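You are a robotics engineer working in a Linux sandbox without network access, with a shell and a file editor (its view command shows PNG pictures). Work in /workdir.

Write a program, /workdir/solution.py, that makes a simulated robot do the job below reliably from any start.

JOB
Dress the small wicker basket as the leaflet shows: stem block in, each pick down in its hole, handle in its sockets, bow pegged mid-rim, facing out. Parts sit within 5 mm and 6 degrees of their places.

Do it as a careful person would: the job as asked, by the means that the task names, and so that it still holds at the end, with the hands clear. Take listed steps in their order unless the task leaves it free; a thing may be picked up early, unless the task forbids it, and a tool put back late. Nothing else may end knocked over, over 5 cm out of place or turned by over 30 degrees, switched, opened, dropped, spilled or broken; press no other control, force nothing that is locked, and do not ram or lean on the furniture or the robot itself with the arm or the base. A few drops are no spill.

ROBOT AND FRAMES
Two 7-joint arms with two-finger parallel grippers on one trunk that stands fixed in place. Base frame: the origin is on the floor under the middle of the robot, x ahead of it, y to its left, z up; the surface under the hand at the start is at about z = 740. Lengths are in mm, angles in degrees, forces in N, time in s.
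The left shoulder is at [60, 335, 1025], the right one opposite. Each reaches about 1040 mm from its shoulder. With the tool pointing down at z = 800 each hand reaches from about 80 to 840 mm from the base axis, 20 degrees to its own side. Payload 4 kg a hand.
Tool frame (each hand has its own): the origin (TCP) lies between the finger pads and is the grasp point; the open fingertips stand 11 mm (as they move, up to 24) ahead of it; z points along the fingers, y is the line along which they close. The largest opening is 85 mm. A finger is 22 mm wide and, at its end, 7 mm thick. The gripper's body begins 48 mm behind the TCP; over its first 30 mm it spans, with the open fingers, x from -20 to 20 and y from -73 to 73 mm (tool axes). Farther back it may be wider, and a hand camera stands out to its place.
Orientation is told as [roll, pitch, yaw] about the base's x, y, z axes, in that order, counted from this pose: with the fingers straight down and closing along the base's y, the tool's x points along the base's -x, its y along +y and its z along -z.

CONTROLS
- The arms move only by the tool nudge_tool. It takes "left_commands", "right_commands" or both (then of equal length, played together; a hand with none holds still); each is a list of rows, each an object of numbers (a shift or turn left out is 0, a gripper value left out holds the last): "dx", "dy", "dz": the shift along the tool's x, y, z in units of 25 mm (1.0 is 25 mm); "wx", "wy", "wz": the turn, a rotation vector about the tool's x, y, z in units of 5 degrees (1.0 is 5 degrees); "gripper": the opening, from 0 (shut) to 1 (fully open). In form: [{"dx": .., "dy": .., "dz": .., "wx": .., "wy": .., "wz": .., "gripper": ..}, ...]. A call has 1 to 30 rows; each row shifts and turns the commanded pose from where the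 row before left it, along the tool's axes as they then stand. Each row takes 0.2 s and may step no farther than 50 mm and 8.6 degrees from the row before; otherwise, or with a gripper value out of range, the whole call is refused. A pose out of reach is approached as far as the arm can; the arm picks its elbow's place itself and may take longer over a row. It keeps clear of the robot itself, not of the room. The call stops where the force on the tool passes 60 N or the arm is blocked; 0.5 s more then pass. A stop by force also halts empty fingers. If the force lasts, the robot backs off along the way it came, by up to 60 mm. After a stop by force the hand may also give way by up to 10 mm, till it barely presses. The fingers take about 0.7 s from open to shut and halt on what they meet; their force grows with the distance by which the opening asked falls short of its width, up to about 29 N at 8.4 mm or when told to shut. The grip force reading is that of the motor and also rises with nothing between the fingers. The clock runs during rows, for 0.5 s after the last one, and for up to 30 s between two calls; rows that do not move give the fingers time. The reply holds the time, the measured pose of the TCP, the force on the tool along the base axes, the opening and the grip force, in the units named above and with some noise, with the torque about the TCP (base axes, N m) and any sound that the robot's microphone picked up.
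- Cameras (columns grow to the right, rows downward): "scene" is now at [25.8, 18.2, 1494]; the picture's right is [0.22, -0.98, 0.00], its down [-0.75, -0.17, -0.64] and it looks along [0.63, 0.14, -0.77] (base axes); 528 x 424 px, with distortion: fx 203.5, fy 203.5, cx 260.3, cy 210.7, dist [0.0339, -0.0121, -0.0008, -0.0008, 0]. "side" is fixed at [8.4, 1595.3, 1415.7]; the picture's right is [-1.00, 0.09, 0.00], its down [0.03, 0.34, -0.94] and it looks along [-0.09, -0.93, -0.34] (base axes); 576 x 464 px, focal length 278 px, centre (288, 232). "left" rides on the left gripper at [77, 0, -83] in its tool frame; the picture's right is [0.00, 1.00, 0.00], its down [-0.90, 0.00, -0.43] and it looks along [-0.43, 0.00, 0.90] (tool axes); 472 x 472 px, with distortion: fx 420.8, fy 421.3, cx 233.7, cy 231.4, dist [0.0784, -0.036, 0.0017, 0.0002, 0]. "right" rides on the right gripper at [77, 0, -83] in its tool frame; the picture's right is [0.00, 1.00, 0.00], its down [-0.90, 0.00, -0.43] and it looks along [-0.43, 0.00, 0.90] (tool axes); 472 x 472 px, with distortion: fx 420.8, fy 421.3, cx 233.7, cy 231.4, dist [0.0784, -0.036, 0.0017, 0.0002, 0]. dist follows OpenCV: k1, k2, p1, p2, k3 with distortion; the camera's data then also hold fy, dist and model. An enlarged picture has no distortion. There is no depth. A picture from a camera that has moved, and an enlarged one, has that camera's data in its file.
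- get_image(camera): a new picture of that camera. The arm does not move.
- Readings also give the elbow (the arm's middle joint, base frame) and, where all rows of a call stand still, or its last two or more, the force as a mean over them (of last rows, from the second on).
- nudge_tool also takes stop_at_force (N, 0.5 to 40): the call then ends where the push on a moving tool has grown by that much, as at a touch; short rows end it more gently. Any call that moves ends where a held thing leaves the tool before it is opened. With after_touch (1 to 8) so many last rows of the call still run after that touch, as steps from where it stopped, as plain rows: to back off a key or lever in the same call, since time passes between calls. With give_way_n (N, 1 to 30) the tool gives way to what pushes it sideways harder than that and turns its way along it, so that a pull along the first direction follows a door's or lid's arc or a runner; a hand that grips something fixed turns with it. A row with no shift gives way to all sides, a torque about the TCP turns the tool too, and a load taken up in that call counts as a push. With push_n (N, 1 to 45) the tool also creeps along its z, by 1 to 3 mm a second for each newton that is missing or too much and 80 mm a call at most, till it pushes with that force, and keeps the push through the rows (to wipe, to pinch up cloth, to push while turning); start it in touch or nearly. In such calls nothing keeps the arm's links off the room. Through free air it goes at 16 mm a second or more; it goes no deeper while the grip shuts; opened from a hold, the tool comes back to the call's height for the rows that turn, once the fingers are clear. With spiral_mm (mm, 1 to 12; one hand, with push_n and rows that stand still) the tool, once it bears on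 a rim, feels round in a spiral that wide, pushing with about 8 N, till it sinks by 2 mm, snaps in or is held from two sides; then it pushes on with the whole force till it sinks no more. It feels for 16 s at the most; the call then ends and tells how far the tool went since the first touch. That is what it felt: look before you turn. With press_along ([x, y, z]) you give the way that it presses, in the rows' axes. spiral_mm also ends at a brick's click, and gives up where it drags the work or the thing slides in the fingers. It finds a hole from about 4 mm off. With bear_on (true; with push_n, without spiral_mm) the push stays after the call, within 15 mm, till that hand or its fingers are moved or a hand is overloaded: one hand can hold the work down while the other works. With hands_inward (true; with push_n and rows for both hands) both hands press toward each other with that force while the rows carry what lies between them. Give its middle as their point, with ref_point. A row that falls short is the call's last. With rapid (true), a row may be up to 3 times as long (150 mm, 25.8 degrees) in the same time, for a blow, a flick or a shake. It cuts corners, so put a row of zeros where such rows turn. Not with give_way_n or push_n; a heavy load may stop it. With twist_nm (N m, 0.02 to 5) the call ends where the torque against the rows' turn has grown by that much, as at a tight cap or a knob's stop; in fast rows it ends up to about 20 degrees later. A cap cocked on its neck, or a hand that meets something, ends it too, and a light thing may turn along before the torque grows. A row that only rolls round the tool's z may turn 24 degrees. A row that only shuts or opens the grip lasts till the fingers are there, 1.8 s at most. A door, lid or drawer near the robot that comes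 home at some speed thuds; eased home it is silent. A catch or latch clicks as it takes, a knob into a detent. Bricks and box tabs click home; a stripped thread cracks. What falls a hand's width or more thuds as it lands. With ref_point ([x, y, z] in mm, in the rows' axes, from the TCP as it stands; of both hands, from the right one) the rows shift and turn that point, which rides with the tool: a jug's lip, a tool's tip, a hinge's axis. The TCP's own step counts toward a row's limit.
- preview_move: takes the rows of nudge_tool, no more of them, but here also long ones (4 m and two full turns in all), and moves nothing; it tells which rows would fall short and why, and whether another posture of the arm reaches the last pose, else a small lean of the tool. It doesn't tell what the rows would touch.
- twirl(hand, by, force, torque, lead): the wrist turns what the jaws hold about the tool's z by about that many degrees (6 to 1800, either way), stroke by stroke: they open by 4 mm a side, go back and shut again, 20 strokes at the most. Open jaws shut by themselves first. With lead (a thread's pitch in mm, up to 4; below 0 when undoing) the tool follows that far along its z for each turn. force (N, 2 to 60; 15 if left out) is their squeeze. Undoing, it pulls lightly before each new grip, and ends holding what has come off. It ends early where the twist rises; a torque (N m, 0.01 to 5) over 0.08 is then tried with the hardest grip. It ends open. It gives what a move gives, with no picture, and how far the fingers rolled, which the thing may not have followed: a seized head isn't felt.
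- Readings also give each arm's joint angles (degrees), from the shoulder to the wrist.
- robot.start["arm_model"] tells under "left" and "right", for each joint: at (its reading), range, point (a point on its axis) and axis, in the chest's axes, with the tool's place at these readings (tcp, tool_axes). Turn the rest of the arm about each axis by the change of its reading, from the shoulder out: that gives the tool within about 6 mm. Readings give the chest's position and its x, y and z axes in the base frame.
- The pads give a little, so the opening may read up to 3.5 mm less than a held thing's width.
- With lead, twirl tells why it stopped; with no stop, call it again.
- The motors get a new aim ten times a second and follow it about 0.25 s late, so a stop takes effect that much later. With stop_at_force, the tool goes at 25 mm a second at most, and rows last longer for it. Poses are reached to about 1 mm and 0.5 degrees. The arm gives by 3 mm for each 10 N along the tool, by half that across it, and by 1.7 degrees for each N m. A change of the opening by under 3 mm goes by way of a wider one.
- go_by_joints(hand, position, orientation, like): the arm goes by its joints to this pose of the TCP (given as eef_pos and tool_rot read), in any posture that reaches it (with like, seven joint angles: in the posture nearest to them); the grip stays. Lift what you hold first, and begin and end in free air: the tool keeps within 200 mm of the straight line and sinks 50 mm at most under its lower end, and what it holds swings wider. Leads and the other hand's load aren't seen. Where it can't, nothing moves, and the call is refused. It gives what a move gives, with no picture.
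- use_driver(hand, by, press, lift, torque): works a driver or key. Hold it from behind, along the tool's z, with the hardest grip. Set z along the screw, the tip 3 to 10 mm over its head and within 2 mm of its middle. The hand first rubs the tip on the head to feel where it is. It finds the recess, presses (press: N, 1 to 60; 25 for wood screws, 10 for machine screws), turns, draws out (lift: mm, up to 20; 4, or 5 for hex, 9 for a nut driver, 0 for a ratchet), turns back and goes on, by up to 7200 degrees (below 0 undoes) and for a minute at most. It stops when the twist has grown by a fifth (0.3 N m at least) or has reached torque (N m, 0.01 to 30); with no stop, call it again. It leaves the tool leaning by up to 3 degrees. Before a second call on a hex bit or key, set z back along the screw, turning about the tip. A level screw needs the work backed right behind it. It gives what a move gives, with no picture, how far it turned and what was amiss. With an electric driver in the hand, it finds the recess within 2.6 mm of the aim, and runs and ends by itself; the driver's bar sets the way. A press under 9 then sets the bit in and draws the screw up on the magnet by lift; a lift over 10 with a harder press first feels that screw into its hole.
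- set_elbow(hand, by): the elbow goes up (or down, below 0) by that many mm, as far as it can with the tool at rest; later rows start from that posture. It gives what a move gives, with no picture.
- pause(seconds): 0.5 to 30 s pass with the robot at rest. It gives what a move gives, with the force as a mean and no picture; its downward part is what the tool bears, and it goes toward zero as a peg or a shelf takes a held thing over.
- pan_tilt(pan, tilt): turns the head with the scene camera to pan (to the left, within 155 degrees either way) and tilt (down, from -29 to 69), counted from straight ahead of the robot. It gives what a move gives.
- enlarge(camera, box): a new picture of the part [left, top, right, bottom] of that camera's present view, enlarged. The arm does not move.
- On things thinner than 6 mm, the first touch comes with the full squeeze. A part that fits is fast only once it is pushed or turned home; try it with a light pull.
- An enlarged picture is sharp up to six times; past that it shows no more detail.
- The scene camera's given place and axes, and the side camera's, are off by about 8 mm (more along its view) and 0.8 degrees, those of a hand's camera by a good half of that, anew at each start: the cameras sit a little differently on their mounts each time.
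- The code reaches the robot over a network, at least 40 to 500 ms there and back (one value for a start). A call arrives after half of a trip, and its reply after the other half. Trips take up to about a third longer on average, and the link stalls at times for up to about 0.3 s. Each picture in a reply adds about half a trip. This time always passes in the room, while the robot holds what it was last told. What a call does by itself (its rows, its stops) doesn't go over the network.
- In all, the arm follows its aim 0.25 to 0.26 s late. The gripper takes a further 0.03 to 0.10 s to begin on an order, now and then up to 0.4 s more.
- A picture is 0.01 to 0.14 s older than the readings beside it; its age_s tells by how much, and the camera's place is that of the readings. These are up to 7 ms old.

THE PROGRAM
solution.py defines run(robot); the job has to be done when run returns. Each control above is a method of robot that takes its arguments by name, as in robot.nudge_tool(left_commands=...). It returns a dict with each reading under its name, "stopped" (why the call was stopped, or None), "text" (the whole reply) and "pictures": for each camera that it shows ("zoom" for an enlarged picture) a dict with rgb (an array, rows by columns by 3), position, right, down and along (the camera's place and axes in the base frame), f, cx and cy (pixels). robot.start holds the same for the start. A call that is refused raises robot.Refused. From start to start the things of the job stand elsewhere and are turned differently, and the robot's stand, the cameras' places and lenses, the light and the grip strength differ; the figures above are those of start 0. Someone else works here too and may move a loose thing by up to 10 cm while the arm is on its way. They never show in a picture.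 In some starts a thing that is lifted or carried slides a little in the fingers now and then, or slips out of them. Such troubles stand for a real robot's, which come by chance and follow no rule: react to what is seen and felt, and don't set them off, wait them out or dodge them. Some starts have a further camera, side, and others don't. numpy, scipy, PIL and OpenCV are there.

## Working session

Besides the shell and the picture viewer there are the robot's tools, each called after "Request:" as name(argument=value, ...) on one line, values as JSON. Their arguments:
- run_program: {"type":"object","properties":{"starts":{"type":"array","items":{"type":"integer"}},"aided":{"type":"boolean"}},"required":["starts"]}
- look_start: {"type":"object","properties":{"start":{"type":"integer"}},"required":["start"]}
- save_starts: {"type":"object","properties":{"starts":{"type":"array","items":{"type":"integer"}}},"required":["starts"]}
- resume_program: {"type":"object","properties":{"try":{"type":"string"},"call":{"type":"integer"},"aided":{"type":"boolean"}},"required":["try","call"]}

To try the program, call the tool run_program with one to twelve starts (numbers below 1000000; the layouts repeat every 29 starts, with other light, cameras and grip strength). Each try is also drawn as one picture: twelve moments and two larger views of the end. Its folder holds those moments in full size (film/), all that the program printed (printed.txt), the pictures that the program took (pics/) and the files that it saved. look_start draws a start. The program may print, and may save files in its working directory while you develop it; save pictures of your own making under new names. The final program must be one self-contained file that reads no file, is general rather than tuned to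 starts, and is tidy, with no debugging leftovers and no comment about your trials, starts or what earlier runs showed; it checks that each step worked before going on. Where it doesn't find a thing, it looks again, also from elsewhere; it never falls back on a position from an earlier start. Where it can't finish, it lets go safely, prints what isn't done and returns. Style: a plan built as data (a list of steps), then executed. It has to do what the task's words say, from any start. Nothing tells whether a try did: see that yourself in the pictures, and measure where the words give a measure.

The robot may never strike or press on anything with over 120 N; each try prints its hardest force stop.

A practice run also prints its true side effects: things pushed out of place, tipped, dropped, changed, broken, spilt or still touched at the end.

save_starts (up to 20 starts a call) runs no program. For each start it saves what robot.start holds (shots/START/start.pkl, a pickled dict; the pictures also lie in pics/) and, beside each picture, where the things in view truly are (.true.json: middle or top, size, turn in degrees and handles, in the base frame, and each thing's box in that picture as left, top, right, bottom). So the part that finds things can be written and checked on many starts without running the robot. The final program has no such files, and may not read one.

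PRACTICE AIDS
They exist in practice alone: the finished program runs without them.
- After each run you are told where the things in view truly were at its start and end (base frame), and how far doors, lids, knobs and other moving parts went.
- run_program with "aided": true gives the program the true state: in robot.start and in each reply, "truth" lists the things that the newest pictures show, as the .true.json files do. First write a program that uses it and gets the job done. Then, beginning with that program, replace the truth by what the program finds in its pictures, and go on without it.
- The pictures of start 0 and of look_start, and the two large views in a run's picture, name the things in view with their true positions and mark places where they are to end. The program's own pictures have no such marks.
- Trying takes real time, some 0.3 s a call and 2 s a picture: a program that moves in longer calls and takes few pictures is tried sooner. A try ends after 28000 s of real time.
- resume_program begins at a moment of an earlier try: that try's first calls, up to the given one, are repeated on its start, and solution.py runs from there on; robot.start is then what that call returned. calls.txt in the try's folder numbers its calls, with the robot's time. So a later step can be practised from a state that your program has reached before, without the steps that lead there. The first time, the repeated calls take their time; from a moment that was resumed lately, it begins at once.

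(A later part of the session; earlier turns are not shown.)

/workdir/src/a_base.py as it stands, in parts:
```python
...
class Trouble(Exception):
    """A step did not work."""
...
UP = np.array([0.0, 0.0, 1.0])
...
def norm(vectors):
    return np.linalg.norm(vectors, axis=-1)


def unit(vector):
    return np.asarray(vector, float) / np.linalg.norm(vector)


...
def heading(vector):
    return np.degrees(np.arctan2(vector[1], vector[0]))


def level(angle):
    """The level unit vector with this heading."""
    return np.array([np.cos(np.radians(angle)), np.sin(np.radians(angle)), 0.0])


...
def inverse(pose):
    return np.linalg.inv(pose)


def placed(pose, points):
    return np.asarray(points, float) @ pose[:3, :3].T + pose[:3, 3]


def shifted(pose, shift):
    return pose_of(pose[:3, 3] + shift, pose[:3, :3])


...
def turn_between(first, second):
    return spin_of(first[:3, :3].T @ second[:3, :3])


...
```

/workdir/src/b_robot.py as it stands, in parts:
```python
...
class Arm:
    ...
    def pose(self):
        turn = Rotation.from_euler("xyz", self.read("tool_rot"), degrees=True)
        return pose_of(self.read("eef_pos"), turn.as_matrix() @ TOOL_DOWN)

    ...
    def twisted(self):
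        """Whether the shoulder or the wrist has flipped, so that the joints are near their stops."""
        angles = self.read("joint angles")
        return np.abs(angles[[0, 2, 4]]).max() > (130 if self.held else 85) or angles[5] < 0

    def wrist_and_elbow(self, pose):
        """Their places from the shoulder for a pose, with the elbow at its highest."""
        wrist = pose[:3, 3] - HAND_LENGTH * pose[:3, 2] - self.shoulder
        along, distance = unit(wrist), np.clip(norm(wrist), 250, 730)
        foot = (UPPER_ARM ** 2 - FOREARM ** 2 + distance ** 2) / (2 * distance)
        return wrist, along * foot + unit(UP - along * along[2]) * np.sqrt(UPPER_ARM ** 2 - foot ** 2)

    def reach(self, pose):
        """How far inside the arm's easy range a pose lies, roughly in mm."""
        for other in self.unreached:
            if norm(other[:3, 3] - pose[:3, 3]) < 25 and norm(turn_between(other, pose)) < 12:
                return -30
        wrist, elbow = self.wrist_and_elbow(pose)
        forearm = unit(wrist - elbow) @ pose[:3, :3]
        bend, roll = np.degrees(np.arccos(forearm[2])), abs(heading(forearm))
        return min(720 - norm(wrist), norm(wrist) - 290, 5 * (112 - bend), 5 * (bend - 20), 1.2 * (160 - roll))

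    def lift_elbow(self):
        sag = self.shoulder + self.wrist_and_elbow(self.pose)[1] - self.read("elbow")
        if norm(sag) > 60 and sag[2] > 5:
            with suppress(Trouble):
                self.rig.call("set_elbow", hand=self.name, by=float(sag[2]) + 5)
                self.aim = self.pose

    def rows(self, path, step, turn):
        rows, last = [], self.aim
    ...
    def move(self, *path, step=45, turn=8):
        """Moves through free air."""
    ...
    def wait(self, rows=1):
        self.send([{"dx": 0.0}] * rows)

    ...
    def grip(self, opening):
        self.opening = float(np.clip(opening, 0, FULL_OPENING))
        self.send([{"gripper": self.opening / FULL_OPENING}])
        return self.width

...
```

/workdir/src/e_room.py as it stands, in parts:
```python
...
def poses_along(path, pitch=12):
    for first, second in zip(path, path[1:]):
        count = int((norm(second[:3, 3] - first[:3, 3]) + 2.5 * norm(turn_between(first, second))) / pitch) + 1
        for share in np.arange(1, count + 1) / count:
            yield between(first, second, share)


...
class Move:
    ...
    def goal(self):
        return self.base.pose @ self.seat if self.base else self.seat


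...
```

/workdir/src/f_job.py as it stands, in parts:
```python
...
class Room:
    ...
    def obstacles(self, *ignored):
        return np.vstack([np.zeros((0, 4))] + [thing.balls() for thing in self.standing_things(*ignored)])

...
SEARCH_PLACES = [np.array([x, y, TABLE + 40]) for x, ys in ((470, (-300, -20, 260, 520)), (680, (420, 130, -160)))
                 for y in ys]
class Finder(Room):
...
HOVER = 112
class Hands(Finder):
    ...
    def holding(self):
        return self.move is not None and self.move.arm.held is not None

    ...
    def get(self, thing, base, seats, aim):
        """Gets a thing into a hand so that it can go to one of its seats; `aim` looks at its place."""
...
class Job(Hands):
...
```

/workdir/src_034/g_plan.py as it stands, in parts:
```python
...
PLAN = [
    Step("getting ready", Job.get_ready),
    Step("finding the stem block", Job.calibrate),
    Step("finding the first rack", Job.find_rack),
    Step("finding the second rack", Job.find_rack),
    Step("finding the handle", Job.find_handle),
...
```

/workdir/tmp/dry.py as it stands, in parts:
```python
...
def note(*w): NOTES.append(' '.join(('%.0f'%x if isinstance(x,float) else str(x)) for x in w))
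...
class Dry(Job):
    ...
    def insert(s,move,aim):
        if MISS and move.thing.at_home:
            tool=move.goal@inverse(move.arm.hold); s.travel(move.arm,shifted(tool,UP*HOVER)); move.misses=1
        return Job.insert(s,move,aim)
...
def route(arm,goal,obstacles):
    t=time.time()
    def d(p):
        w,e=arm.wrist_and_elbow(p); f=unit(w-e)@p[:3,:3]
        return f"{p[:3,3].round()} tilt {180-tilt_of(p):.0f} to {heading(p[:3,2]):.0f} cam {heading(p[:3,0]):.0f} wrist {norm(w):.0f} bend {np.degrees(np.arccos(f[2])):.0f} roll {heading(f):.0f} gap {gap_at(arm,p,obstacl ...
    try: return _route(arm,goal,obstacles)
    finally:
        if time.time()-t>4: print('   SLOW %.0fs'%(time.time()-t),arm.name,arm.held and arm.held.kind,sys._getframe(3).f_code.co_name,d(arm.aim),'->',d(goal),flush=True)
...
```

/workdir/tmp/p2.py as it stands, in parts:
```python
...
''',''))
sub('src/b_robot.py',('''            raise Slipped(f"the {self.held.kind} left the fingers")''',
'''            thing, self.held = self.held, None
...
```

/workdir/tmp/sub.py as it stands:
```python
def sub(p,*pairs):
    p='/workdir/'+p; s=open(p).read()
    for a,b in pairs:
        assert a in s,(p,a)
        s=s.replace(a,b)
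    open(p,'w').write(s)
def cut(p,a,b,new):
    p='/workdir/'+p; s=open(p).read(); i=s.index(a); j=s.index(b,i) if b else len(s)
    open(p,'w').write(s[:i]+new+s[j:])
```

```bash
cd /workdir && cat src/c_parts.py src/d_vision2.py; cat dev/e19.py; cat dev/log.py
```

```text
# ---------------------------------------------------------------- the kit
# A thing's frame has its origin at the middle of its foot; x points from front to back.
# The bow's origin is the top of its peg's slot.

TABLE = 740.0
BLOCK = np.array([56.0, 252.0, 45.0])
RACK = np.array([190.0, 116.0, 40.0])
HOLDER = np.array([312.0, 36.0, 34.0])
STAND = np.array([60.0, 90.0, 12.0])
RIM_TOP, RIM_RADIUS, RIM_STRAIGHT = 110.0, 56.0, 98.0
HANDLE_TOP, HANDLE_SPAN = 195.0, 141.0
KNOB = 24.0
PEG_LEG = np.array([-11.0, 0.0, -12.0])
STEM, TWINE = 6.0, 10.0
LENGTHS = {"berry": 155, "cotton": 149, "star": 166, "eucalyptus": 171, "willow": 205}

RACK_FEET = np.array([(x, y, 10.0) for x in (-75, 0, 75) for y in (-38, 38)])
HANDLE_IN_HOLDER = pose_of([0, 0, 8.0])
BOW_ON_STAND = pose_of([0, 0, 111.0])

# The leaflet: the block's back row and its front row, each from left to right.
BLOCK_HOLES = np.array([(18, 94.5 - 42 * index, 45) for index in range(6)]
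                       + [(-18, 115.5 - 42 * index, 45) for index in range(6)])
LEAFLET = ["eucalyptus", "willow", "willow", "willow", "willow", "eucalyptus",
           "berry", "cotton", "star", "star", "cotton", "berry"]
HOLE_DEPTH, SOCKET_DEPTH = 35.0, 33.0
BLOCK_SEAT = pose_of([0, 0, 6.0])
HANDLE_SEATS = [standing(0, 0, 105 - SOCKET_DEPTH, yaw) for yaw in (-90, 90)]
BOW_SEAT = pose_of([-RIM_RADIUS, 0, RIM_TOP])


def rectangle(size, grow=0.0, pitch=4.0):
    """Points along the outline of a box's top, and the outward directions there."""
    points, normals = [], []
    for axis, sign in itertools.product((0, 1), (-1, 1)):
        normal, along = np.eye(3)[axis] * sign, np.eye(3)[1 - axis]
        reach = size[1 - axis] / 2 + grow - pitch
        for offset in np.linspace(-reach, reach, int(2 * reach / pitch) + 1):
            points.append(normal * (size[axis] / 2 + grow) + along * offset + UP * size[2])
            normals.append(normal)
    return np.array(points), np.array(normals)


def oval(radius, z, pitch=4.0):
    """Points along the basket's rim at this radius, and the outward directions there."""
    points, normals = [], []
    for sign in (-1, 1):
        for y in np.arange(-RIM_STRAIGHT, RIM_STRAIGHT, pitch):
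            points.append([sign * radius, sign * y, z])
            normals.append([sign, 0, 0])
        for angle in np.arange(0, 180, np.degrees(pitch / radius)):
            points.append(sign * (level(angle) * radius + [0, RIM_STRAIGHT, 0]) + UP * z)
            normals.append(sign * level(angle))
    return np.array(points), np.array(normals, float)


def filled(size, pitch=4.0):
    """Points all over a box's top."""
    spans = [np.linspace(-side / 2 + pitch / 2, side / 2 - pitch / 2, int(side / pitch)) for side in size[:2]]
    return at_height(grid(*spans).reshape(-1, 2), size[2])


def balls(points, radius):
    """Rows of (x, y, z, radius)."""
    points = np.reshape(points, (-1, 3))
    return np.c_[points, np.full(len(points), radius, float)]


def lowest(solids):
    return (solids[:, 2] - solids[:, 3]).min()


def box_balls(size, radius=10):
    return np.vstack([balls(at_height(filled(size, 1.6 * radius), z), radius)
                      for z in np.arange(size[2] - radius, 0, -2 * radius)])


def head_balls(kind, *parts):
    return np.array([(0, y, LENGTHS[kind] - depth, radius) for y, depth, radius in parts], float)


def handle_line():
    """Points along the handle, from one peg's tip to the other's."""
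    arch = [(HANDLE_SPAN * np.cos(angle), 0, 50 + (HANDLE_TOP - 50) * np.sin(angle) ** 0.8)
            for angle in np.linspace(0, np.pi, 47)[1:-1]]
    leg = np.array([(HANDLE_SPAN, 0, z) for z in range(6, 62, 9)])
    return np.vstack([leg, arch, leg[::-1] * [-1, 1, 1]])


HEADS = {
    "willow": head_balls("willow", (0, 12, 9), (0, 28, 19), (0, 44, 20), (0, 60, 20), (0, 78, 16)),
    "eucalyptus": head_balls("eucalyptus", (0, 16, 16), (0, 33, 18.5), (0, 52, 18)),
    "berry": head_balls("berry", (0, 17, 16.5), (0, 25, 15)),
    "cotton": head_balls("cotton", (0, 16.5, 16.5)),
    "star": head_balls("star", (0, 4, 4), (0, 11, 6), (0, 20, 7), (-8, 17, 6), (8, 17, 6),
                       (-15, 15, 4), (15, 15, 4), (-9, 31, 5), (9, 31, 5)),
}
SHAPES = {
    "block": box_balls(BLOCK), "rack": box_balls(RACK), "holder": box_balls(HOLDER),
    "stand": np.vstack([box_balls(STAND, 8),
                        balls([(0, y, z) for y in range(-24, 25, 12) for z in range(21, 106, 12)], 7)]),
    "basket": np.vstack([balls(oval(RIM_RADIUS, RIM_TOP - 6, 6)[0], 6)]
                        + [balls(oval(RIM_RADIUS - 8 + z / 16, z, 11)[0], 6) for z in (88, 70, 52, 34, 14)]),
    "handle": balls(handle_line(), 7),
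    "bow": np.vstack([balls([UP * KNOB], 9), balls([(x, 0, z) for x in (-8, 8) for z in range(-45, 10, 9)], 6),
                      balls([(-16, y, z) for y in range(-32, 33, 16) for z in (-20, -38, -56, -74)], 9)]),
    **{kind: np.vstack([balls([UP * z for z in range(4, LENGTHS[kind] - 25, 8)], 3.5), head])
       for kind, head in HEADS.items()},
}


@dataclass(eq=False)
class Thing:
    """`home` is where it stood in the kit; `lost` says that it has to be looked for.

    `foiled` are the hand's poses at which it could not be taken.
    """
    kind: str
    pose: np.ndarray
    home: np.ndarray
    support: "Thing" = None
    lost: bool = False
    foiled: tuple = ()

    @property
    def at_home(self):
        return np.allclose(self.pose, self.home)

    def balls(self, pose=None):
        shape = SHAPES[self.kind]
        return np.c_[placed(self.pose if pose is None else pose, shape[:, :3]), shape[:, 3]]


def lying(kind, toward):
    """The axes of a pick that lies on the table with its tip toward a heading."""
    rise = 0 if kind == "star" else np.degrees(14 / (LENGTHS[kind] - 25))
    return spin(UP * toward) @ spin([0, rise - 90, 0])


# ---------------------------------------------------------------- finding what has fallen

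# Warmth and greenness, the latter counted from the picture's median.
SURFACE_TONES = {"willow": (0.92, 0.46), "eucalyptus": (0.1, 0.15), "star": (1.35, 0.22), "berry": (1.25, -0.5),
                 "cotton": (0.36, -0.02), "paint": (0.0, 0.0), "wood": (0.85, 0.02), "wicker": (1.25, -0.03)}


class Sight:
    """What a hand camera's view shows of a lost thing, between the things that are known."""

    def __init__(self, view, kind, known):
        self.view = view
        self.tones = view.tones_of(cv2.GaussianBlur(view.rgb.astype(np.float32), (0, 0), 0.8))
        self.tones[..., 1] -= np.median(self.tones[..., 1])
        if kind in LENGTHS:
            off = {name: norm((self.tones[..., :2] - tone) * [1, 3]) for name, tone in SURFACE_TONES.items()}
            own = off.pop(kind)
            self.colour = np.clip(0.5 + (np.min(list(off.values()), 0) - own) / 0.12, 0, 1)
            light = self.tones[..., 2] - np.median(self.tones[..., 2])
            if kind == "cotton":
                self.colour *= np.clip((light + 0.65) / 0.3, 0, 1)
            self.head = cv2.GaussianBlur(self.colour * (self.tuft(light) if kind == "cotton" else 1), (0, 0), 3)

        self.depth = np.full(view.rgb.shape[:2], 9e3, np.float32)
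        solids = np.vstack([thing.balls() for thing in known])
        self.cover(solids, 1.5, 1)
        for thing in known:
            if thing.kind == kind:
                self.cover(thing.balls()[-len(HEADS[kind]):], 7, 0)
        rows, columns = view.size[::-1]
        self.depth[int(0.65 * rows):, np.abs(np.arange(columns) / columns - 0.5) > 0.23] = 0

    def tuft(self, light):
        """1 where something small is lighter than what is round it, as cotton is and paper is not."""
        light = cv2.dilate(light, np.ones((5, 5), np.uint8))
        around = cv2.morphologyEx(light, cv2.MORPH_OPEN, np.ones((55, 55), np.uint8))
        paper = cv2.blur(self.colour * (light > -0.1), (95, 95))
        return np.clip((light - around - 0.1) / 0.2, 0, 1) * np.clip((0.32 - paper) / 0.1, 0, 1)

    def cover(self, solids, grow, share):
        """Notes how far the view reaches where these balls are seen: by this share of their depth."""
        depths = (solids[:, :3] - self.view.place) @ self.view.axes[:, 2]
        radii = (solids[:, 3] + grow) * self.view.focal[0] / depths
        pixels = np.rint(self.view.project(solids[:, :3])).clip(-999, 1999).astype(int)
        for index in np.argsort(-depths)[:np.sum(depths > 50)]:
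            cv2.circle(self.depth, pixels[index].tolist(), int(radii[index]), depths[index] * share, -1)

    def read(self, image, pixels):
        columns, rows = np.moveaxis(np.rint(pixels).clip(0, self.view.size - 1).astype(int), -1, 0)
        return image[rows, columns]

    def locate(self, points):
        """The points' pixels, their depths, and whether nothing known hides them."""
        pixels, depths = self.view.project(points), (points - self.view.place) @ self.view.axes[:, 2]
        inside = np.all((pixels > 2) & (pixels < self.view.size - 3), -1)
        return pixels, depths, inside & (depths > 50) & (depths < self.read(self.depth, pixels))

    def heads(self, points):
        """The evidence, above or below 0, that a pick's head is at each point."""
        pixels, _, seen = self.locate(points)
        return seen * (self.read(self.head, pixels) - 0.45)

    def rods(self, points, radius):
        """The evidence that a brown rod runs through each of a line's points."""
        pixels, depths, seen = self.locate(points)
        aside = np.gradient(pixels, axis=-2)[..., ::-1] * [1, -1]
        aside *= ((radius + 3.5) * self.view.focal[0] / depths.clip(50) / (norm(aside) + 1e-6))[..., None]
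        middle, left, right = (self.read(self.tones, pixels + aside * sign) for sign in (0, 1, -1))
        ridge = np.sqrt(np.sum((middle - left) * (middle - right) * [1, 4, 0.8], -1).clip(0))
        return seen * (np.tanh(ridge / 0.4) * np.clip((middle[..., 0] - 0.3) / 0.25, 0, 1) - 0.35)


def star_face():
    """Points all over the star's face."""
    arms = [level(angle)[[2, 1, 0]] * radius for angle in range(0, 360, 72) for radius in (7, 13)]
    return np.array(arms) + UP * (LENGTHS["star"] - 19)


# The points of a thing at which its head shows, and those along its rod, with the rod's radius.
HEAD_DEPTHS = {"willow": (8, 84), "eucalyptus": (8, 58), "berry": (8, 34), "cotton": (7, 27)}
HEAD_MARKS = {"star": star_face(), **{kind: UP * (LENGTHS[kind] - np.linspace(*depths, 8))[:, None]
                                      for kind, depths in HEAD_DEPTHS.items()}}
ROD_MARKS = {"handle": (handle_line(), 7),
             **{kind: (UP * np.arange(2, marks[:, 2].min() - 12, 7)[:, None], STEM / 2)
                for kind, marks in HEAD_MARKS.items()}}


def at_poses(poses, points):
    return points @ poses[:, :3, :3].transpose(0, 2, 1) + poses[:, None, :3, 3]


def evidence(sights, kind, poses):
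    """For each of many poses, how well the views show a thing there; 0 is no evidence."""
    line, radius = ROD_MARKS[kind]
    scores = [sight.rods(at_poses(poses, line), radius).mean(1) for sight in sights]
    if kind in HEAD_MARKS:
        scores += [sight.heads(at_poses(poses, HEAD_MARKS[kind])).mean(1) for sight in sights]
    return np.sum(scores, 0) / len(sights)


def is_at(sights, kind, pose):
    """Whether the views show a thing at this very pose."""
    if kind not in HEAD_MARKS:
        return evidence(sights, kind, pose[None])[0] > 0.15
    shares = []
    for sight in sights:
        pixels, _, seen = sight.locate(placed(pose, HEAD_MARKS[kind]))
        if seen.mean() > 0.5:
            shares.append(sight.read(sight.colour, pixels)[seen].mean())
    note("is_at", np.array(shares) * 10)
    return len(shares) > 1 and np.mean(shares) > 0.7


def likeness(sights, kind, poses, obstacles):
    """The evidence for poses, less what tells against a thing's lying so: it would sink in or float."""
    shape = SHAPES[kind]
    points = at_poses(poses, shape[:, :3])
    distances, nearest = KDTree(obstacles[:, :3]).query(points, distance_upper_bound=70)
    gaps = np.minimum(distances - np.r_[obstacles[:, 3], 0][nearest], points[..., 2] - TABLE) - shape[:, 3]
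    sunk = (-gaps - 0.5 * shape[:, 3]).clip(0).mean(1)
    lower = shape[:, 2] < 0.42 * shape[:, 2].max()
    afloat = (gaps[:, lower].min(1) - 2).clip(0, 50) + (gaps[:, ~lower].min(1) - 2).clip(0, 50)
    return evidence(sights, kind, poses) - 0.08 * sunk - 0.008 * afloat


def polish(sights, kind, pose, obstacles):
    """The pose nearby that the views bear out best, and its likeness."""
    random, middle = np.random.default_rng(0), SHAPES[kind][:, :3].mean(0)
    mean, spread = np.zeros(6), np.diag([4, 4, 6, 3, 3, 30 if kind == "star" else 3]) ** 2.0

    def posed(values):
        turns = spin(values[:, 3:])
        changes = np.tile(np.eye(4), (len(values), 1, 1))
        changes[:, :3, :3], changes[:, :3, 3] = turns, values[:, :3] + middle - turns @ middle
        return pose @ changes

    for _ in range(10):
        values = random.multivariate_normal(mean, spread, 300)
        best = values[np.argsort(-likeness(sights, kind, posed(values), obstacles))[:30]]
        mean, spread = best.mean(0), 0.7 * np.cov(best.T) + 0.3 * spread
    return likeness(sights, kind, posed(mean[None]), obstacles)[0], posed(mean[None])[0]


def head_places(sights, middle, count):
    """The places round a point where the views agree best on a pick's head."""
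    cells = np.stack(np.meshgrid(*(np.arange(-300, 301, 6) + middle[:2, None]), TABLE + np.arange(8, 225, 6)), -1)
    votes = ndimage.uniform_filter(np.sum([sight.heads(cells) for sight in sights], 0), 3)
    for _ in range(count):
        place = cells[np.unravel_index(votes.argmax(), votes.shape)]
        if votes.max() > 0.35:
            yield place
        votes[norm(cells - place) < 28] = 0


@cache
def all_directions(count=5000):
    """Axes whose z points evenly to all sides; x is as near to straight up as it can be."""
    rises = np.degrees(np.arcsin(np.linspace(-1, 1, count)))
    return Rotation.from_euler("ZY", np.c_[np.arange(count) * 137.508, rises - 90], degrees=True).as_matrix()


def find_pick(sights, kind, middle, obstacles):
    """The likeness and the pose of a pick that may lie anyhow round a point."""
    found = [(0.0, None)]
    for place in head_places(sights, middle, 6):
        poses = np.tile(np.eye(4), (len(all_directions()), 1, 1))
        poses[:, :3, :3] = all_directions()
        poses[:, :3, 3] = place - all_directions() @ HEAD_MARKS[kind].mean(0)
        poses = poses[poses[:, 2, 3] > TABLE - 8]
        scores = likeness(sights, kind, poses, obstacles)
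        for _ in range(2):
            pose = poses[scores.argmax()]
            found.append(polish(sights, kind, pose, obstacles))
            scores[poses[:, :3, 2] @ pose[:3, 2] > 0.97] = -1
    return max(found, key=lambda option: option[0])

# drops every pick once, on purpose, at a random point of its carry
import random
RNG=random.Random(); DROPPED=[]
TIME_LIMIT=3300; SEARCH_PLACES=SEARCH_PLACES[1:2]
PLAN[:]=PLAN[:-3]
_co=carry_out
def carry_out(job,name,action,arguments=(),attempts=5): return _co(job,name,action,arguments,attempts)
_insert=Hands.insert
def _ins(self,move,aim):
    if move.thing not in DROPPED:
        DROPPED.append(move.thing)
        arm=move.arm; tool=move.goal@inverse(arm.hold)
        a=list(poses_along([arm.aim]+route(arm,shifted(tool,UP*HOVER),self.obstacles())))
        b=[shifted(tool,UP*h+np.r_[RNG.gauss(0,2),RNG.gauss(0,2),0]) for h in range(HOVER,42,-7)]
        k=RNG.randrange(len(a)) if RNG.random()<0.55 else len(a)+RNG.randrange(len(b))
        poses=a+b; note('DROP',k,len(a),len(poses))
        arm.move(*(poses[:k+1][::-2][::-1]),step=30)
        thing,arm.held=arm.held,None; thing.pose,thing.lost=arm.pose@arm.hold,True
        arm.grip(move.pinch.width+8); arm.wait(4)
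        raise Trouble('dropped on purpose')
    return _insert(self,move,aim)
Hands.insert=_ins
_ff2=Finder.find_fallen; FAILS={}
def _find2(self,thing,*places):
    if FAILS.get(id(thing),0)>=1 or FAILS.get(('n',id(thing)),0)>=4: raise Trouble('given up')
    FAILS[('n',id(thing))]=FAILS.get(('n',id(thing)),0)+1
    try: _ff2(self,thing,*places)
    except Trouble:
        FAILS[id(thing)]=1; raise
Finder.find_fallen=_find2
_cm=Hands.choose_move
def _choose(self,thing,*a):
    try: return _cm(self,thing,*a)
    except Trouble:
        FAILS[id(thing)]=1; raise
Hands.choose_move=_choose


import pickle, traceback, time, os
LOG=[]; TAG=['']; RIG=[None]; CALLS=[0]
OUT=open('out.txt','w'); JOINTS=open('joints.txt','w')
def note(*w):
    t=RIG[0].reading.get('time_s',0) if RIG[0] else 0
    print('%4.0f'%t,*[('%.2f'%x if isinstance(x,float) else str(x).replace('\n','')) for x in w],file=OUT,flush=True)
_pic=Rig.picture
def _logged(self,camera,box=None):
    p=_pic(self,camera,box)
    LOG.append(dict(cam=camera,box=box,pic=p,pose={a.name:a.pose for a in self.arms},truth=self.reading.get('truth'),tag=TAG[0],t=self.reading.get('time_s'),
       mount={a.name:(a.mount.copy(),a.scene_mount.copy()) for a in self.arms},hold={a.name:(a.held.kind,a.hold.copy()) for a in self.arms if a.held},
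       things=[(t.kind,t.pose.copy(),t.lost) for t in JOB[0].things] if JOB[0] else []))
    return p
Rig.picture=_logged
_call=Rig.call
JOB=[None]; VERBOSE=False
def _called(self,control,**k):
    RIG[0]=self; CALLS[0]+=1
    r=_call(self,control,**k)
    st=r.get('stopped')
    print(CALLS[0],'%.0f'%self.reading.get('time_s',0),control,*[np.round(self.reading[s+'_'+q]).astype(int).tolist() for s in ('left','right') for q in ('eef_pos','joint angles')],file=JOINTS,flush=True)
    if st and 'as much as was asked' not in st and 'left the tool' not in st: note('STOP',control,st)
    for key in r:
        if 'sound' in key or 'heard' in key: note('SOUND',key,r[key])
    return r
Rig.call=_called
def save(): pickle.dump(LOG,open('log.pkl','wb'))
def truth(rig,name): return [t for t in rig.reading.get('truth') or [] if name in t['name']]
np.set_printoptions(precision=1,suppress=True,linewidth=170)

def _flat(o,memo):
    if id(o) in memo: return ('ref',id(o))
    if isinstance(o,(Job,Rig,Arm,Thing,View,Move,Pinch)):
        memo[id(o)]=1
        return ('obj',type(o).__name__,id(o),{k:_flat(v,memo) for k,v in vars(o).items() if k!='robot'})
    if isinstance(o,list): return ('list',[_flat(v,memo) for v in o])
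    if isinstance(o,dict) and any(isinstance(v,(Thing,View)) for v in o.values()): return ('dict',{k:_flat(v,memo) for k,v in o.items()})
    if isinstance(o,dict): return ('val',{k:(dict(v) if isinstance(v,dict) else v) for k,v in o.items() if k!='pictures'})
    return ('val',o)
def _unflat(f,memo):
    if f[0]=='ref': return memo[f[1]]
    if f[0]=='obj':
        o=object.__new__(globals()[f[1]]); memo[f[2]]=o
        for k,v in f[3].items(): o.__dict__[k]=_unflat(v,memo)
        return o
    if f[0]=='list': return [_unflat(v,memo) for v in f[1]]
    if f[0]=='dict': return {k:_unflat(v,memo) for k,v in f[1].items()}
    return f[1]
def snapshot(job,index):
    pickle.dump((_flat(job,{}),CALLS[0]),open(f'state{index}.pkl','wb'))
def restore(robot,run,index):
    f,CALLS[0]=pickle.load(open(f'/workdir/runs/{run}/state{index}.pkl','rb'))
    job=_unflat(f,{}); job.rig.robot=robot; job.rig.reading.update(robot.start)
    return job

_carry=carry_out; STEP=[0]
def carry_out(job,name,*a,**k):
    JOB[0]=job; TAG[0]=name; note('==',STEP[0],name,'call',CALLS[0],'pic',len(LOG)); snapshot(job,STEP[0]); STEP[0]+=1
    return _carry(job,name,*a,**k)
_run=run
def run(robot):
    try: _run(robot)
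    except Exception: note('CRASH',traceback.format_exc()[-900:])
    if JOB[0]:
        j=JOB[0]
        try:
            j.rig.scene_view(placed(j.basket.pose,[(x,y,z) for x in (-90,60) for y in (-170,170) for z in (0,280)]))
            T=j.rig.reading.get('truth') or []
            note('END',[(t['name'].split()[-2][:4],t['tilt']) for t in T if t['tilt']>1])
        except Exception: pass
    save()

_ff=Finder.find_fallen; FALLS=[0]
def _find(self,thing,*places):
    a=len(LOG); last=thing.pose; FALLS[0]+=1
    known=[(t.kind,t.pose) for t in self.standing_things()]
    try: _ff(self,thing,*places)
    finally:
        name={'bow':'gingham'}.get(thing.kind,thing.kind)
        mids=[placed(p,SHAPES[k][:,:3].min(0)/2+SHAPES[k][:,:3].max(0)/2) for k,p in known if k==thing.kind]
        T=[t for e in LOG[a:] for t in e['truth'] or [] if name in t['name'] and all(norm(k-t['centre'])>9 for k in mids)][-1:]
        est=placed(thing.pose,UP*LENGTHS.get(thing.kind,0)/2)
        note('FALLEN',thing.kind,'from',last[:3,3],[(t['centre'],t['tilt'],t['yaw']) for t in T],'est',not thing.lost and (est,round(tilt_of(thing.pose))),'pics',a)
        pickle.dump(dict(kind=thing.kind,last=last,truth=T,first=a,end=len(LOG),things=[(t.kind,t.pose) for t in self.standing_things(thing)]),open(f'fall{FALLS[0]:02}.pkl','wb'))
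Finder.find_fallen=_find
```

```bash
cd /workdir && cat tmp/sub.py; cat tmp/dry2.py; cat tmp/dv.py; cat mk.sh; cat tmp/lg.sh
```

```text
def sub(p,*pairs):
    p='/workdir/'+p; s=open(p).read()
    for a,b in pairs:
        assert a in s,(p,a)
        s=s.replace(a,b)
    open(p,'w').write(s)
def cut(p,a,b,new):
    p='/workdir/'+p; s=open(p).read(); i=s.index(a); j=s.index(b,i) if b else len(s)
    open(p,'w').write(s[:i]+new+s[j:])
# dry recovery of fallen picks: random table poses / recorded ones
exec(open('/workdir/tmp/dry.py').read().split("if __name__=='__main__':")[0])
def _ff(s,thing,*places): thing.lost=False; CLOCK[0]+=45
Dry.find_fallen=_ff
def scene(n,k):
    j=Dry(Fake(n)); j.setup(n); j.block.pose=j.basket.pose@BLOCK_SEAT; j.block.support=j.basket
    for number in PICK_ORDER[:k+1]:
        goal=j.block.pose@pose_of(BLOCK_HOLES[number]-UP*HOLE_DEPTH)
        p=min([t for t in j.things if t.kind==LEAFLET[number] and t not in j.picks.values()],key=lambda t:norm(t.pose[:3,3]-goal[:3,3]))
        j.picks[number]=p
        if number!=PICK_ORDER[k]: p.pose=goal; p.support=j.block; j.planted.add(number)
    return j,PICK_ORDER[k],p
def attempt(j,number,label):
    NOTES.clear(); CLOCK[0]=0; t=time.time(); res='ok'
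    try: j.plant(number)
    except Trouble as e: res='FAIL '+str(e)
    out=[]
    for x in NOTES:
        w=x.split()
        if w[0]=='take': out.append(f"{w[2][0]}:tilt{w[6]}/at{w[8]}/drop{w[10]}/{w[12]}")
        if w[0]=='show': out.append('show '+x[x.index('lean'):x.index('reach')])
        if w[0] in('!!reach','by'): out.append(x[:20])
    print(label,res,'%.0fs cpu'%(time.time()-t),*out,'loose',sum('loosened' in x for x in NOTES),flush=True)
    return res=='ok'
if __name__=='__main__':
    R=np.random.default_rng(int(sys.argv[1])); ok=0
    for i in range(int(sys.argv[2])):
        n,k=int(R.integers(29)),int(R.integers(12)); j,number,p=scene(n,k); obs=j.obstacles(p)
        while 1:
            a=R.uniform(0,1); start=p.pose[:3,3]*(1-a)+a*j.basket.pose[:3,3] if R.random()<0.7 else placed(j.basket.pose,[-135,R.uniform(-90,90),0])
            h=R.uniform(-180,180); pose=pose_of(at_height(start+R.normal(0,30,3),0),lying(p.kind,h)@spin(UP*(R.choice([0,180]) if p.kind=='star' else R.uniform(0,360))))
            pose[2,3]=TABLE+(5 if p.kind=='star' else 3); b=p.balls(pose)
            if ball_gap(b,obs)>0 and b[:,0].min()>j.edge-20 and b[-1,0]>j.edge+10: break
        p.pose=pose; p.support=None; p.lost=True
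        ok+=attempt(j,number,f"{n} {p.kind} {number} {(placed(pose,UP*100)-j.basket.pose[:3,3])[:2].round()} tip {h:.0f} gap {ball_gap(b,obs):.0f}")
    print('ok',ok)
import sys,glob,pickle,time,os
sys.path.insert(0,'/workdir/tmp')
from mont import mont
for _f in sorted(glob.glob('/workdir/src/*.py')): exec(open(_f).read())
np.set_printoptions(precision=2,suppress=True,linewidth=170)
def load(run): return pickle.load(open(glob.glob(f'/workdir/runs/{run}')[0]+'/log.pkl','rb'))
def u8(a,lo=0,hi=255):
    a=(np.clip((np.asarray(a,float)-lo)/(hi-lo),0,1)*255).astype(np.uint8)
    return np.ascontiguousarray(a if a.ndim==3 else np.dstack([a]*3))
def tr(e,name): return [t for t in e['truth'] if name in t['name']]
S11=[1,6,8,9,17,20,24,31,33,45,52,55]
_src=open('/workdir/dev/log.py').read()
exec(_src[_src.index("def _flat"):_src.index("def snapshot")])
def state(run,i):
    return _unflat(pickle.load(open(glob.glob(f'/workdir/runs/{run}')[0]+f'/state{i}.pkl','rb'))[0],{})
#!/bin/bash
# mk.sh [RUN STEP]
cd /workdir; cat src/*.py dev/log.py ${DEV:-dev/none.py} > solution.py
if [ -n "$1" ]; then sed -i "s/^RESUME=None/RESUME=('$1',$2)/" solution.py; fi
python -c "import ast;ast.parse(open('solution.py').read())"
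#!/bin/bash
# lg.sh RUN: only the unusual lines
for d in /workdir/runs/$1_*; do echo "## $d $(tail -1 $d/printed.txt | cut -c1-150)"; grep -E "TROUBLE|SLIP|FALLEN|CRASH|STOP|SOUND|END|by joints|loosened|hold \[|Traceback|Error" $d/out.txt | cut -c1-${2:-190} | uniq -f1 | head -${3:-30}; done
```

```bash
cd /workdir && cat > tmp/p1.py <<'EOF'
import sys; sys.path.insert(0,'/workdir/tmp')
from sub import *
cut('src/b_robot.py','    def reach(self, pose):','    def lift_elbow','''    def reach(self, pose):
        """How far inside the arm's easy range a pose lies, roughly in mm.

        A wrist that is straight or bent back is barely inside, and only while the hand is not rolled over.
        """
        for other in self.unreached:
            if norm(other[:3, 3] - pose[:3, 3]) < 25 and norm(turn_between(other, pose)) < 12:
                return -30
        wrist, elbow = self.wrist_and_elbow(pose)
        forearm, distance = unit(wrist - elbow) @ pose[:3, :3], norm(wrist)
        bend, roll = np.degrees(np.arccos(forearm[2])), abs(heading(forearm))
        easy = min(720 - distance, distance - 290, 5 * (112 - bend), 5 * (bend - 20), 1.2 * (160 - roll))
        if easy >= 5:
            return easy
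        askew = abs(heading([wrist[1] * pose[0, 1] - wrist[0] * pose[1, 1], norm(wrist[:2]) * pose[2, 1]]))
        return max(easy, min(5, 720 - distance, distance - 265, 3 * (65 - bend), 70 - askew))

''')
EOF
cat > tmp/p1.py <<'EOF'
import sys; sys.path.insert(0,'/workdir/tmp')
from sub import *
cut('src/b_robot.py','    def reach(self, pose):','    def lift_elbow','''    def reach(self, pose):
        """How far inside the arm's easy range a pose lies, roughly in mm.

        A wrist that is straight or bent back is barely inside, and only while the hand is not rolled over.
        """
        for other in self.unreached:
            if norm(other[:3, 3] - pose[:3, 3]) < 25 and norm(turn_between(other, pose)) < 12:
                return -30
        wrist, elbow = self.wrist_and_elbow(pose)
        forearm, distance = unit(wrist - elbow) @ pose[:3, :3], norm(wrist)
        bend, roll = np.degrees(np.arccos(forearm[2])), abs(heading(forearm))
        askew = np.degrees(np.arccos(np.clip(level(heading(wrist) - 90) @ pose[:3, 1], -1, 1)))
        return max(min(720 - distance, distance - 290, 5 * (112 - bend), 5 * (bend - 20), 1.2 * (160 - roll)),
                   min(5, 720 - distance, distance - 265, 3 * (65 - bend), 80 - askew))

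''')
sub('src/b_robot.py',('''        return np.abs(angles[[0, 2, 4]]).max() > (130 if self.held else 85) or angles[5] < 0''','''        return np.abs(angles[[0, 2, 4]]).max() > (145 if self.held else 85) or angles[5] < 0 and not self.held'''))
EOF
python tmp/p1.py; (python tmp/dry2.py 1 30 > /tmp/a.txt & python tmp/dry2.py 2 30 > /tmp/b.txt; wait); grep -hE "FAIL|^ok|by" /tmp/a.txt /tmp/b.txt | cut -c1-210
```

```text
13 willow 1 [108. 255.] tip -145 gap 20 ok 31s cpu l:tilt80/at95/drop0/None by joints left [-25. r:tilt60/at85/drop0/block show lean [80, 80, 80] sides [60, 45, -15] turn 87 tool [23, 21, 63]  loose 6
3 willow 1 [ 91. 117.] tip 150 gap 4 ok 20s cpu l:tilt100/at180/drop0/None by joints left [ -6. !!reach -13 left [40 r:tilt60/at85/drop0/block show lean [80, 50, 50] sides [30, -30, -45] turn 82 tool [63, 11, 1
8 willow 2 [94. 94.] tip 121 gap 18 FAIL no way to take the willow and set it down 12s cpu loose 0
7 willow 4 [ 97. 284.] tip -174 gap 9 ok 28s cpu l:tilt80/at95/drop0/None by joints left [ -8. r:tilt50/at180/drop0/block show lean [25, 50, 50] sides [-105, -30, -15] turn 79 tool [28, 30, 41]  loose 4
9 willow 1 [171. 246.] tip 175 gap 20 FAIL no free way for the left hand 31s cpu l:tilt80/at75/drop0/None by joints left [-17. !!reach -49 left [ 5 loose 6
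6 willow 1 [117.  55.] tip 162 gap 0 FAIL the left hand has no room to turn 10s cpu l:tilt110/at180/drop0/None by joints left [-14. loose 6
ok 27
8 star 8 [ 50. 157.] tip 180 gap 4 FAIL no way to take the star and set it down 8s cpu loose 0
25 star 8 [ 11. 178.] tip -124 gap 1 ok 28s cpu l:tilt80/at95/drop6/None by joints left [-41. r:tilt70/at105/drop0/None by joints left [-41. r:tilt70/at105/drop0/None r:tilt70/at105/drop0/block show lean [50, 2
ok 29
```

```bash
cd /workdir && cat > dev/e21.py <<'EOF'

# drops every pick once, on purpose, at a random point of its carry outside the basket
import random
RNG=random.Random(); DROPPED=[]
TIME_LIMIT=3300; SEARCH_PLACES=SEARCH_PLACES[1:2]
PLAN[:]=PLAN[:-3]
_co=carry_out
def carry_out(job,name,action,arguments=(),attempts=6):
    ok=_co(job,name,action,arguments,attempts)
    if not ok and action is Job.plant:
        p=job.picks[arguments[0]]; note('GAVEUP',p.kind)
        if p.pose[2,3]<830 and not job.holding(): p.lost=False
    return ok
_insert=Hands.insert
def _ins(self,move,aim):
    if move.thing not in DROPPED:
        DROPPED.append(move.thing)
        arm=move.arm; tool=move.goal@inverse(arm.hold)
        a=list(poses_along([arm.aim]+route(arm,shifted(tool,UP*HOVER),self.obstacles())))
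        def outside(p):
            q=placed(inverse(self.basket.pose),(p@arm.hold)[:3,3]); return np.hypot(q[0],max(0,abs(q[1])-98))>58
        a=[p for p in a if outside(p)]
        k=RNG.randrange(len(a)); note('DROP',k,len(a))
        arm.move(*(a[:k+1][::-2][::-1]),step=30)
        thing,arm.held=arm.held,None; thing.pose,thing.lost=arm.pose@arm.hold,True
        arm.grip(move.pinch.width+8); arm.wait(4)
        raise Trouble('dropped on purpose')
    return _insert(self,move,aim)
Hands.insert=_ins
_ff2=Finder.find_fallen; FAILS={}
def _find2(self,thing,*places):
    if FAILS.get(id(thing),0)>=1 or FAILS.get(('n',id(thing)),0)>=5: raise Trouble('given up')
    FAILS[('n',id(thing))]=FAILS.get(('n',id(thing)),0)+1
    try: _ff2(self,thing,*places)
    except Trouble:
        FAILS[id(thing)]=1; raise
Finder.find_fallen=_find2
_cm=Hands.choose_move
def _choose(self,thing,*a):
    try: return _cm(self,thing,*a)
    except Trouble:
        FAILS[id(thing)]=1; raise
Hands.choose_move=_choose
EOF
(python tmp/dry.py > /tmp/a.txt & python tmp/dry.py miss > /tmp/b.txt; wait); tail -n 32 /tmp/a.txt | cut -c1-140 | grep -v " ok " | head -20; echo; tail -n 32 /tmp/b.txt | cut -c1-140 | head -32; DEV=dev/e21.py ./mk.sh
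```

```text
Still running in the background as job /tmp/bash_jobs.1000/ba8d9b393ef6 (pid 8117).
```

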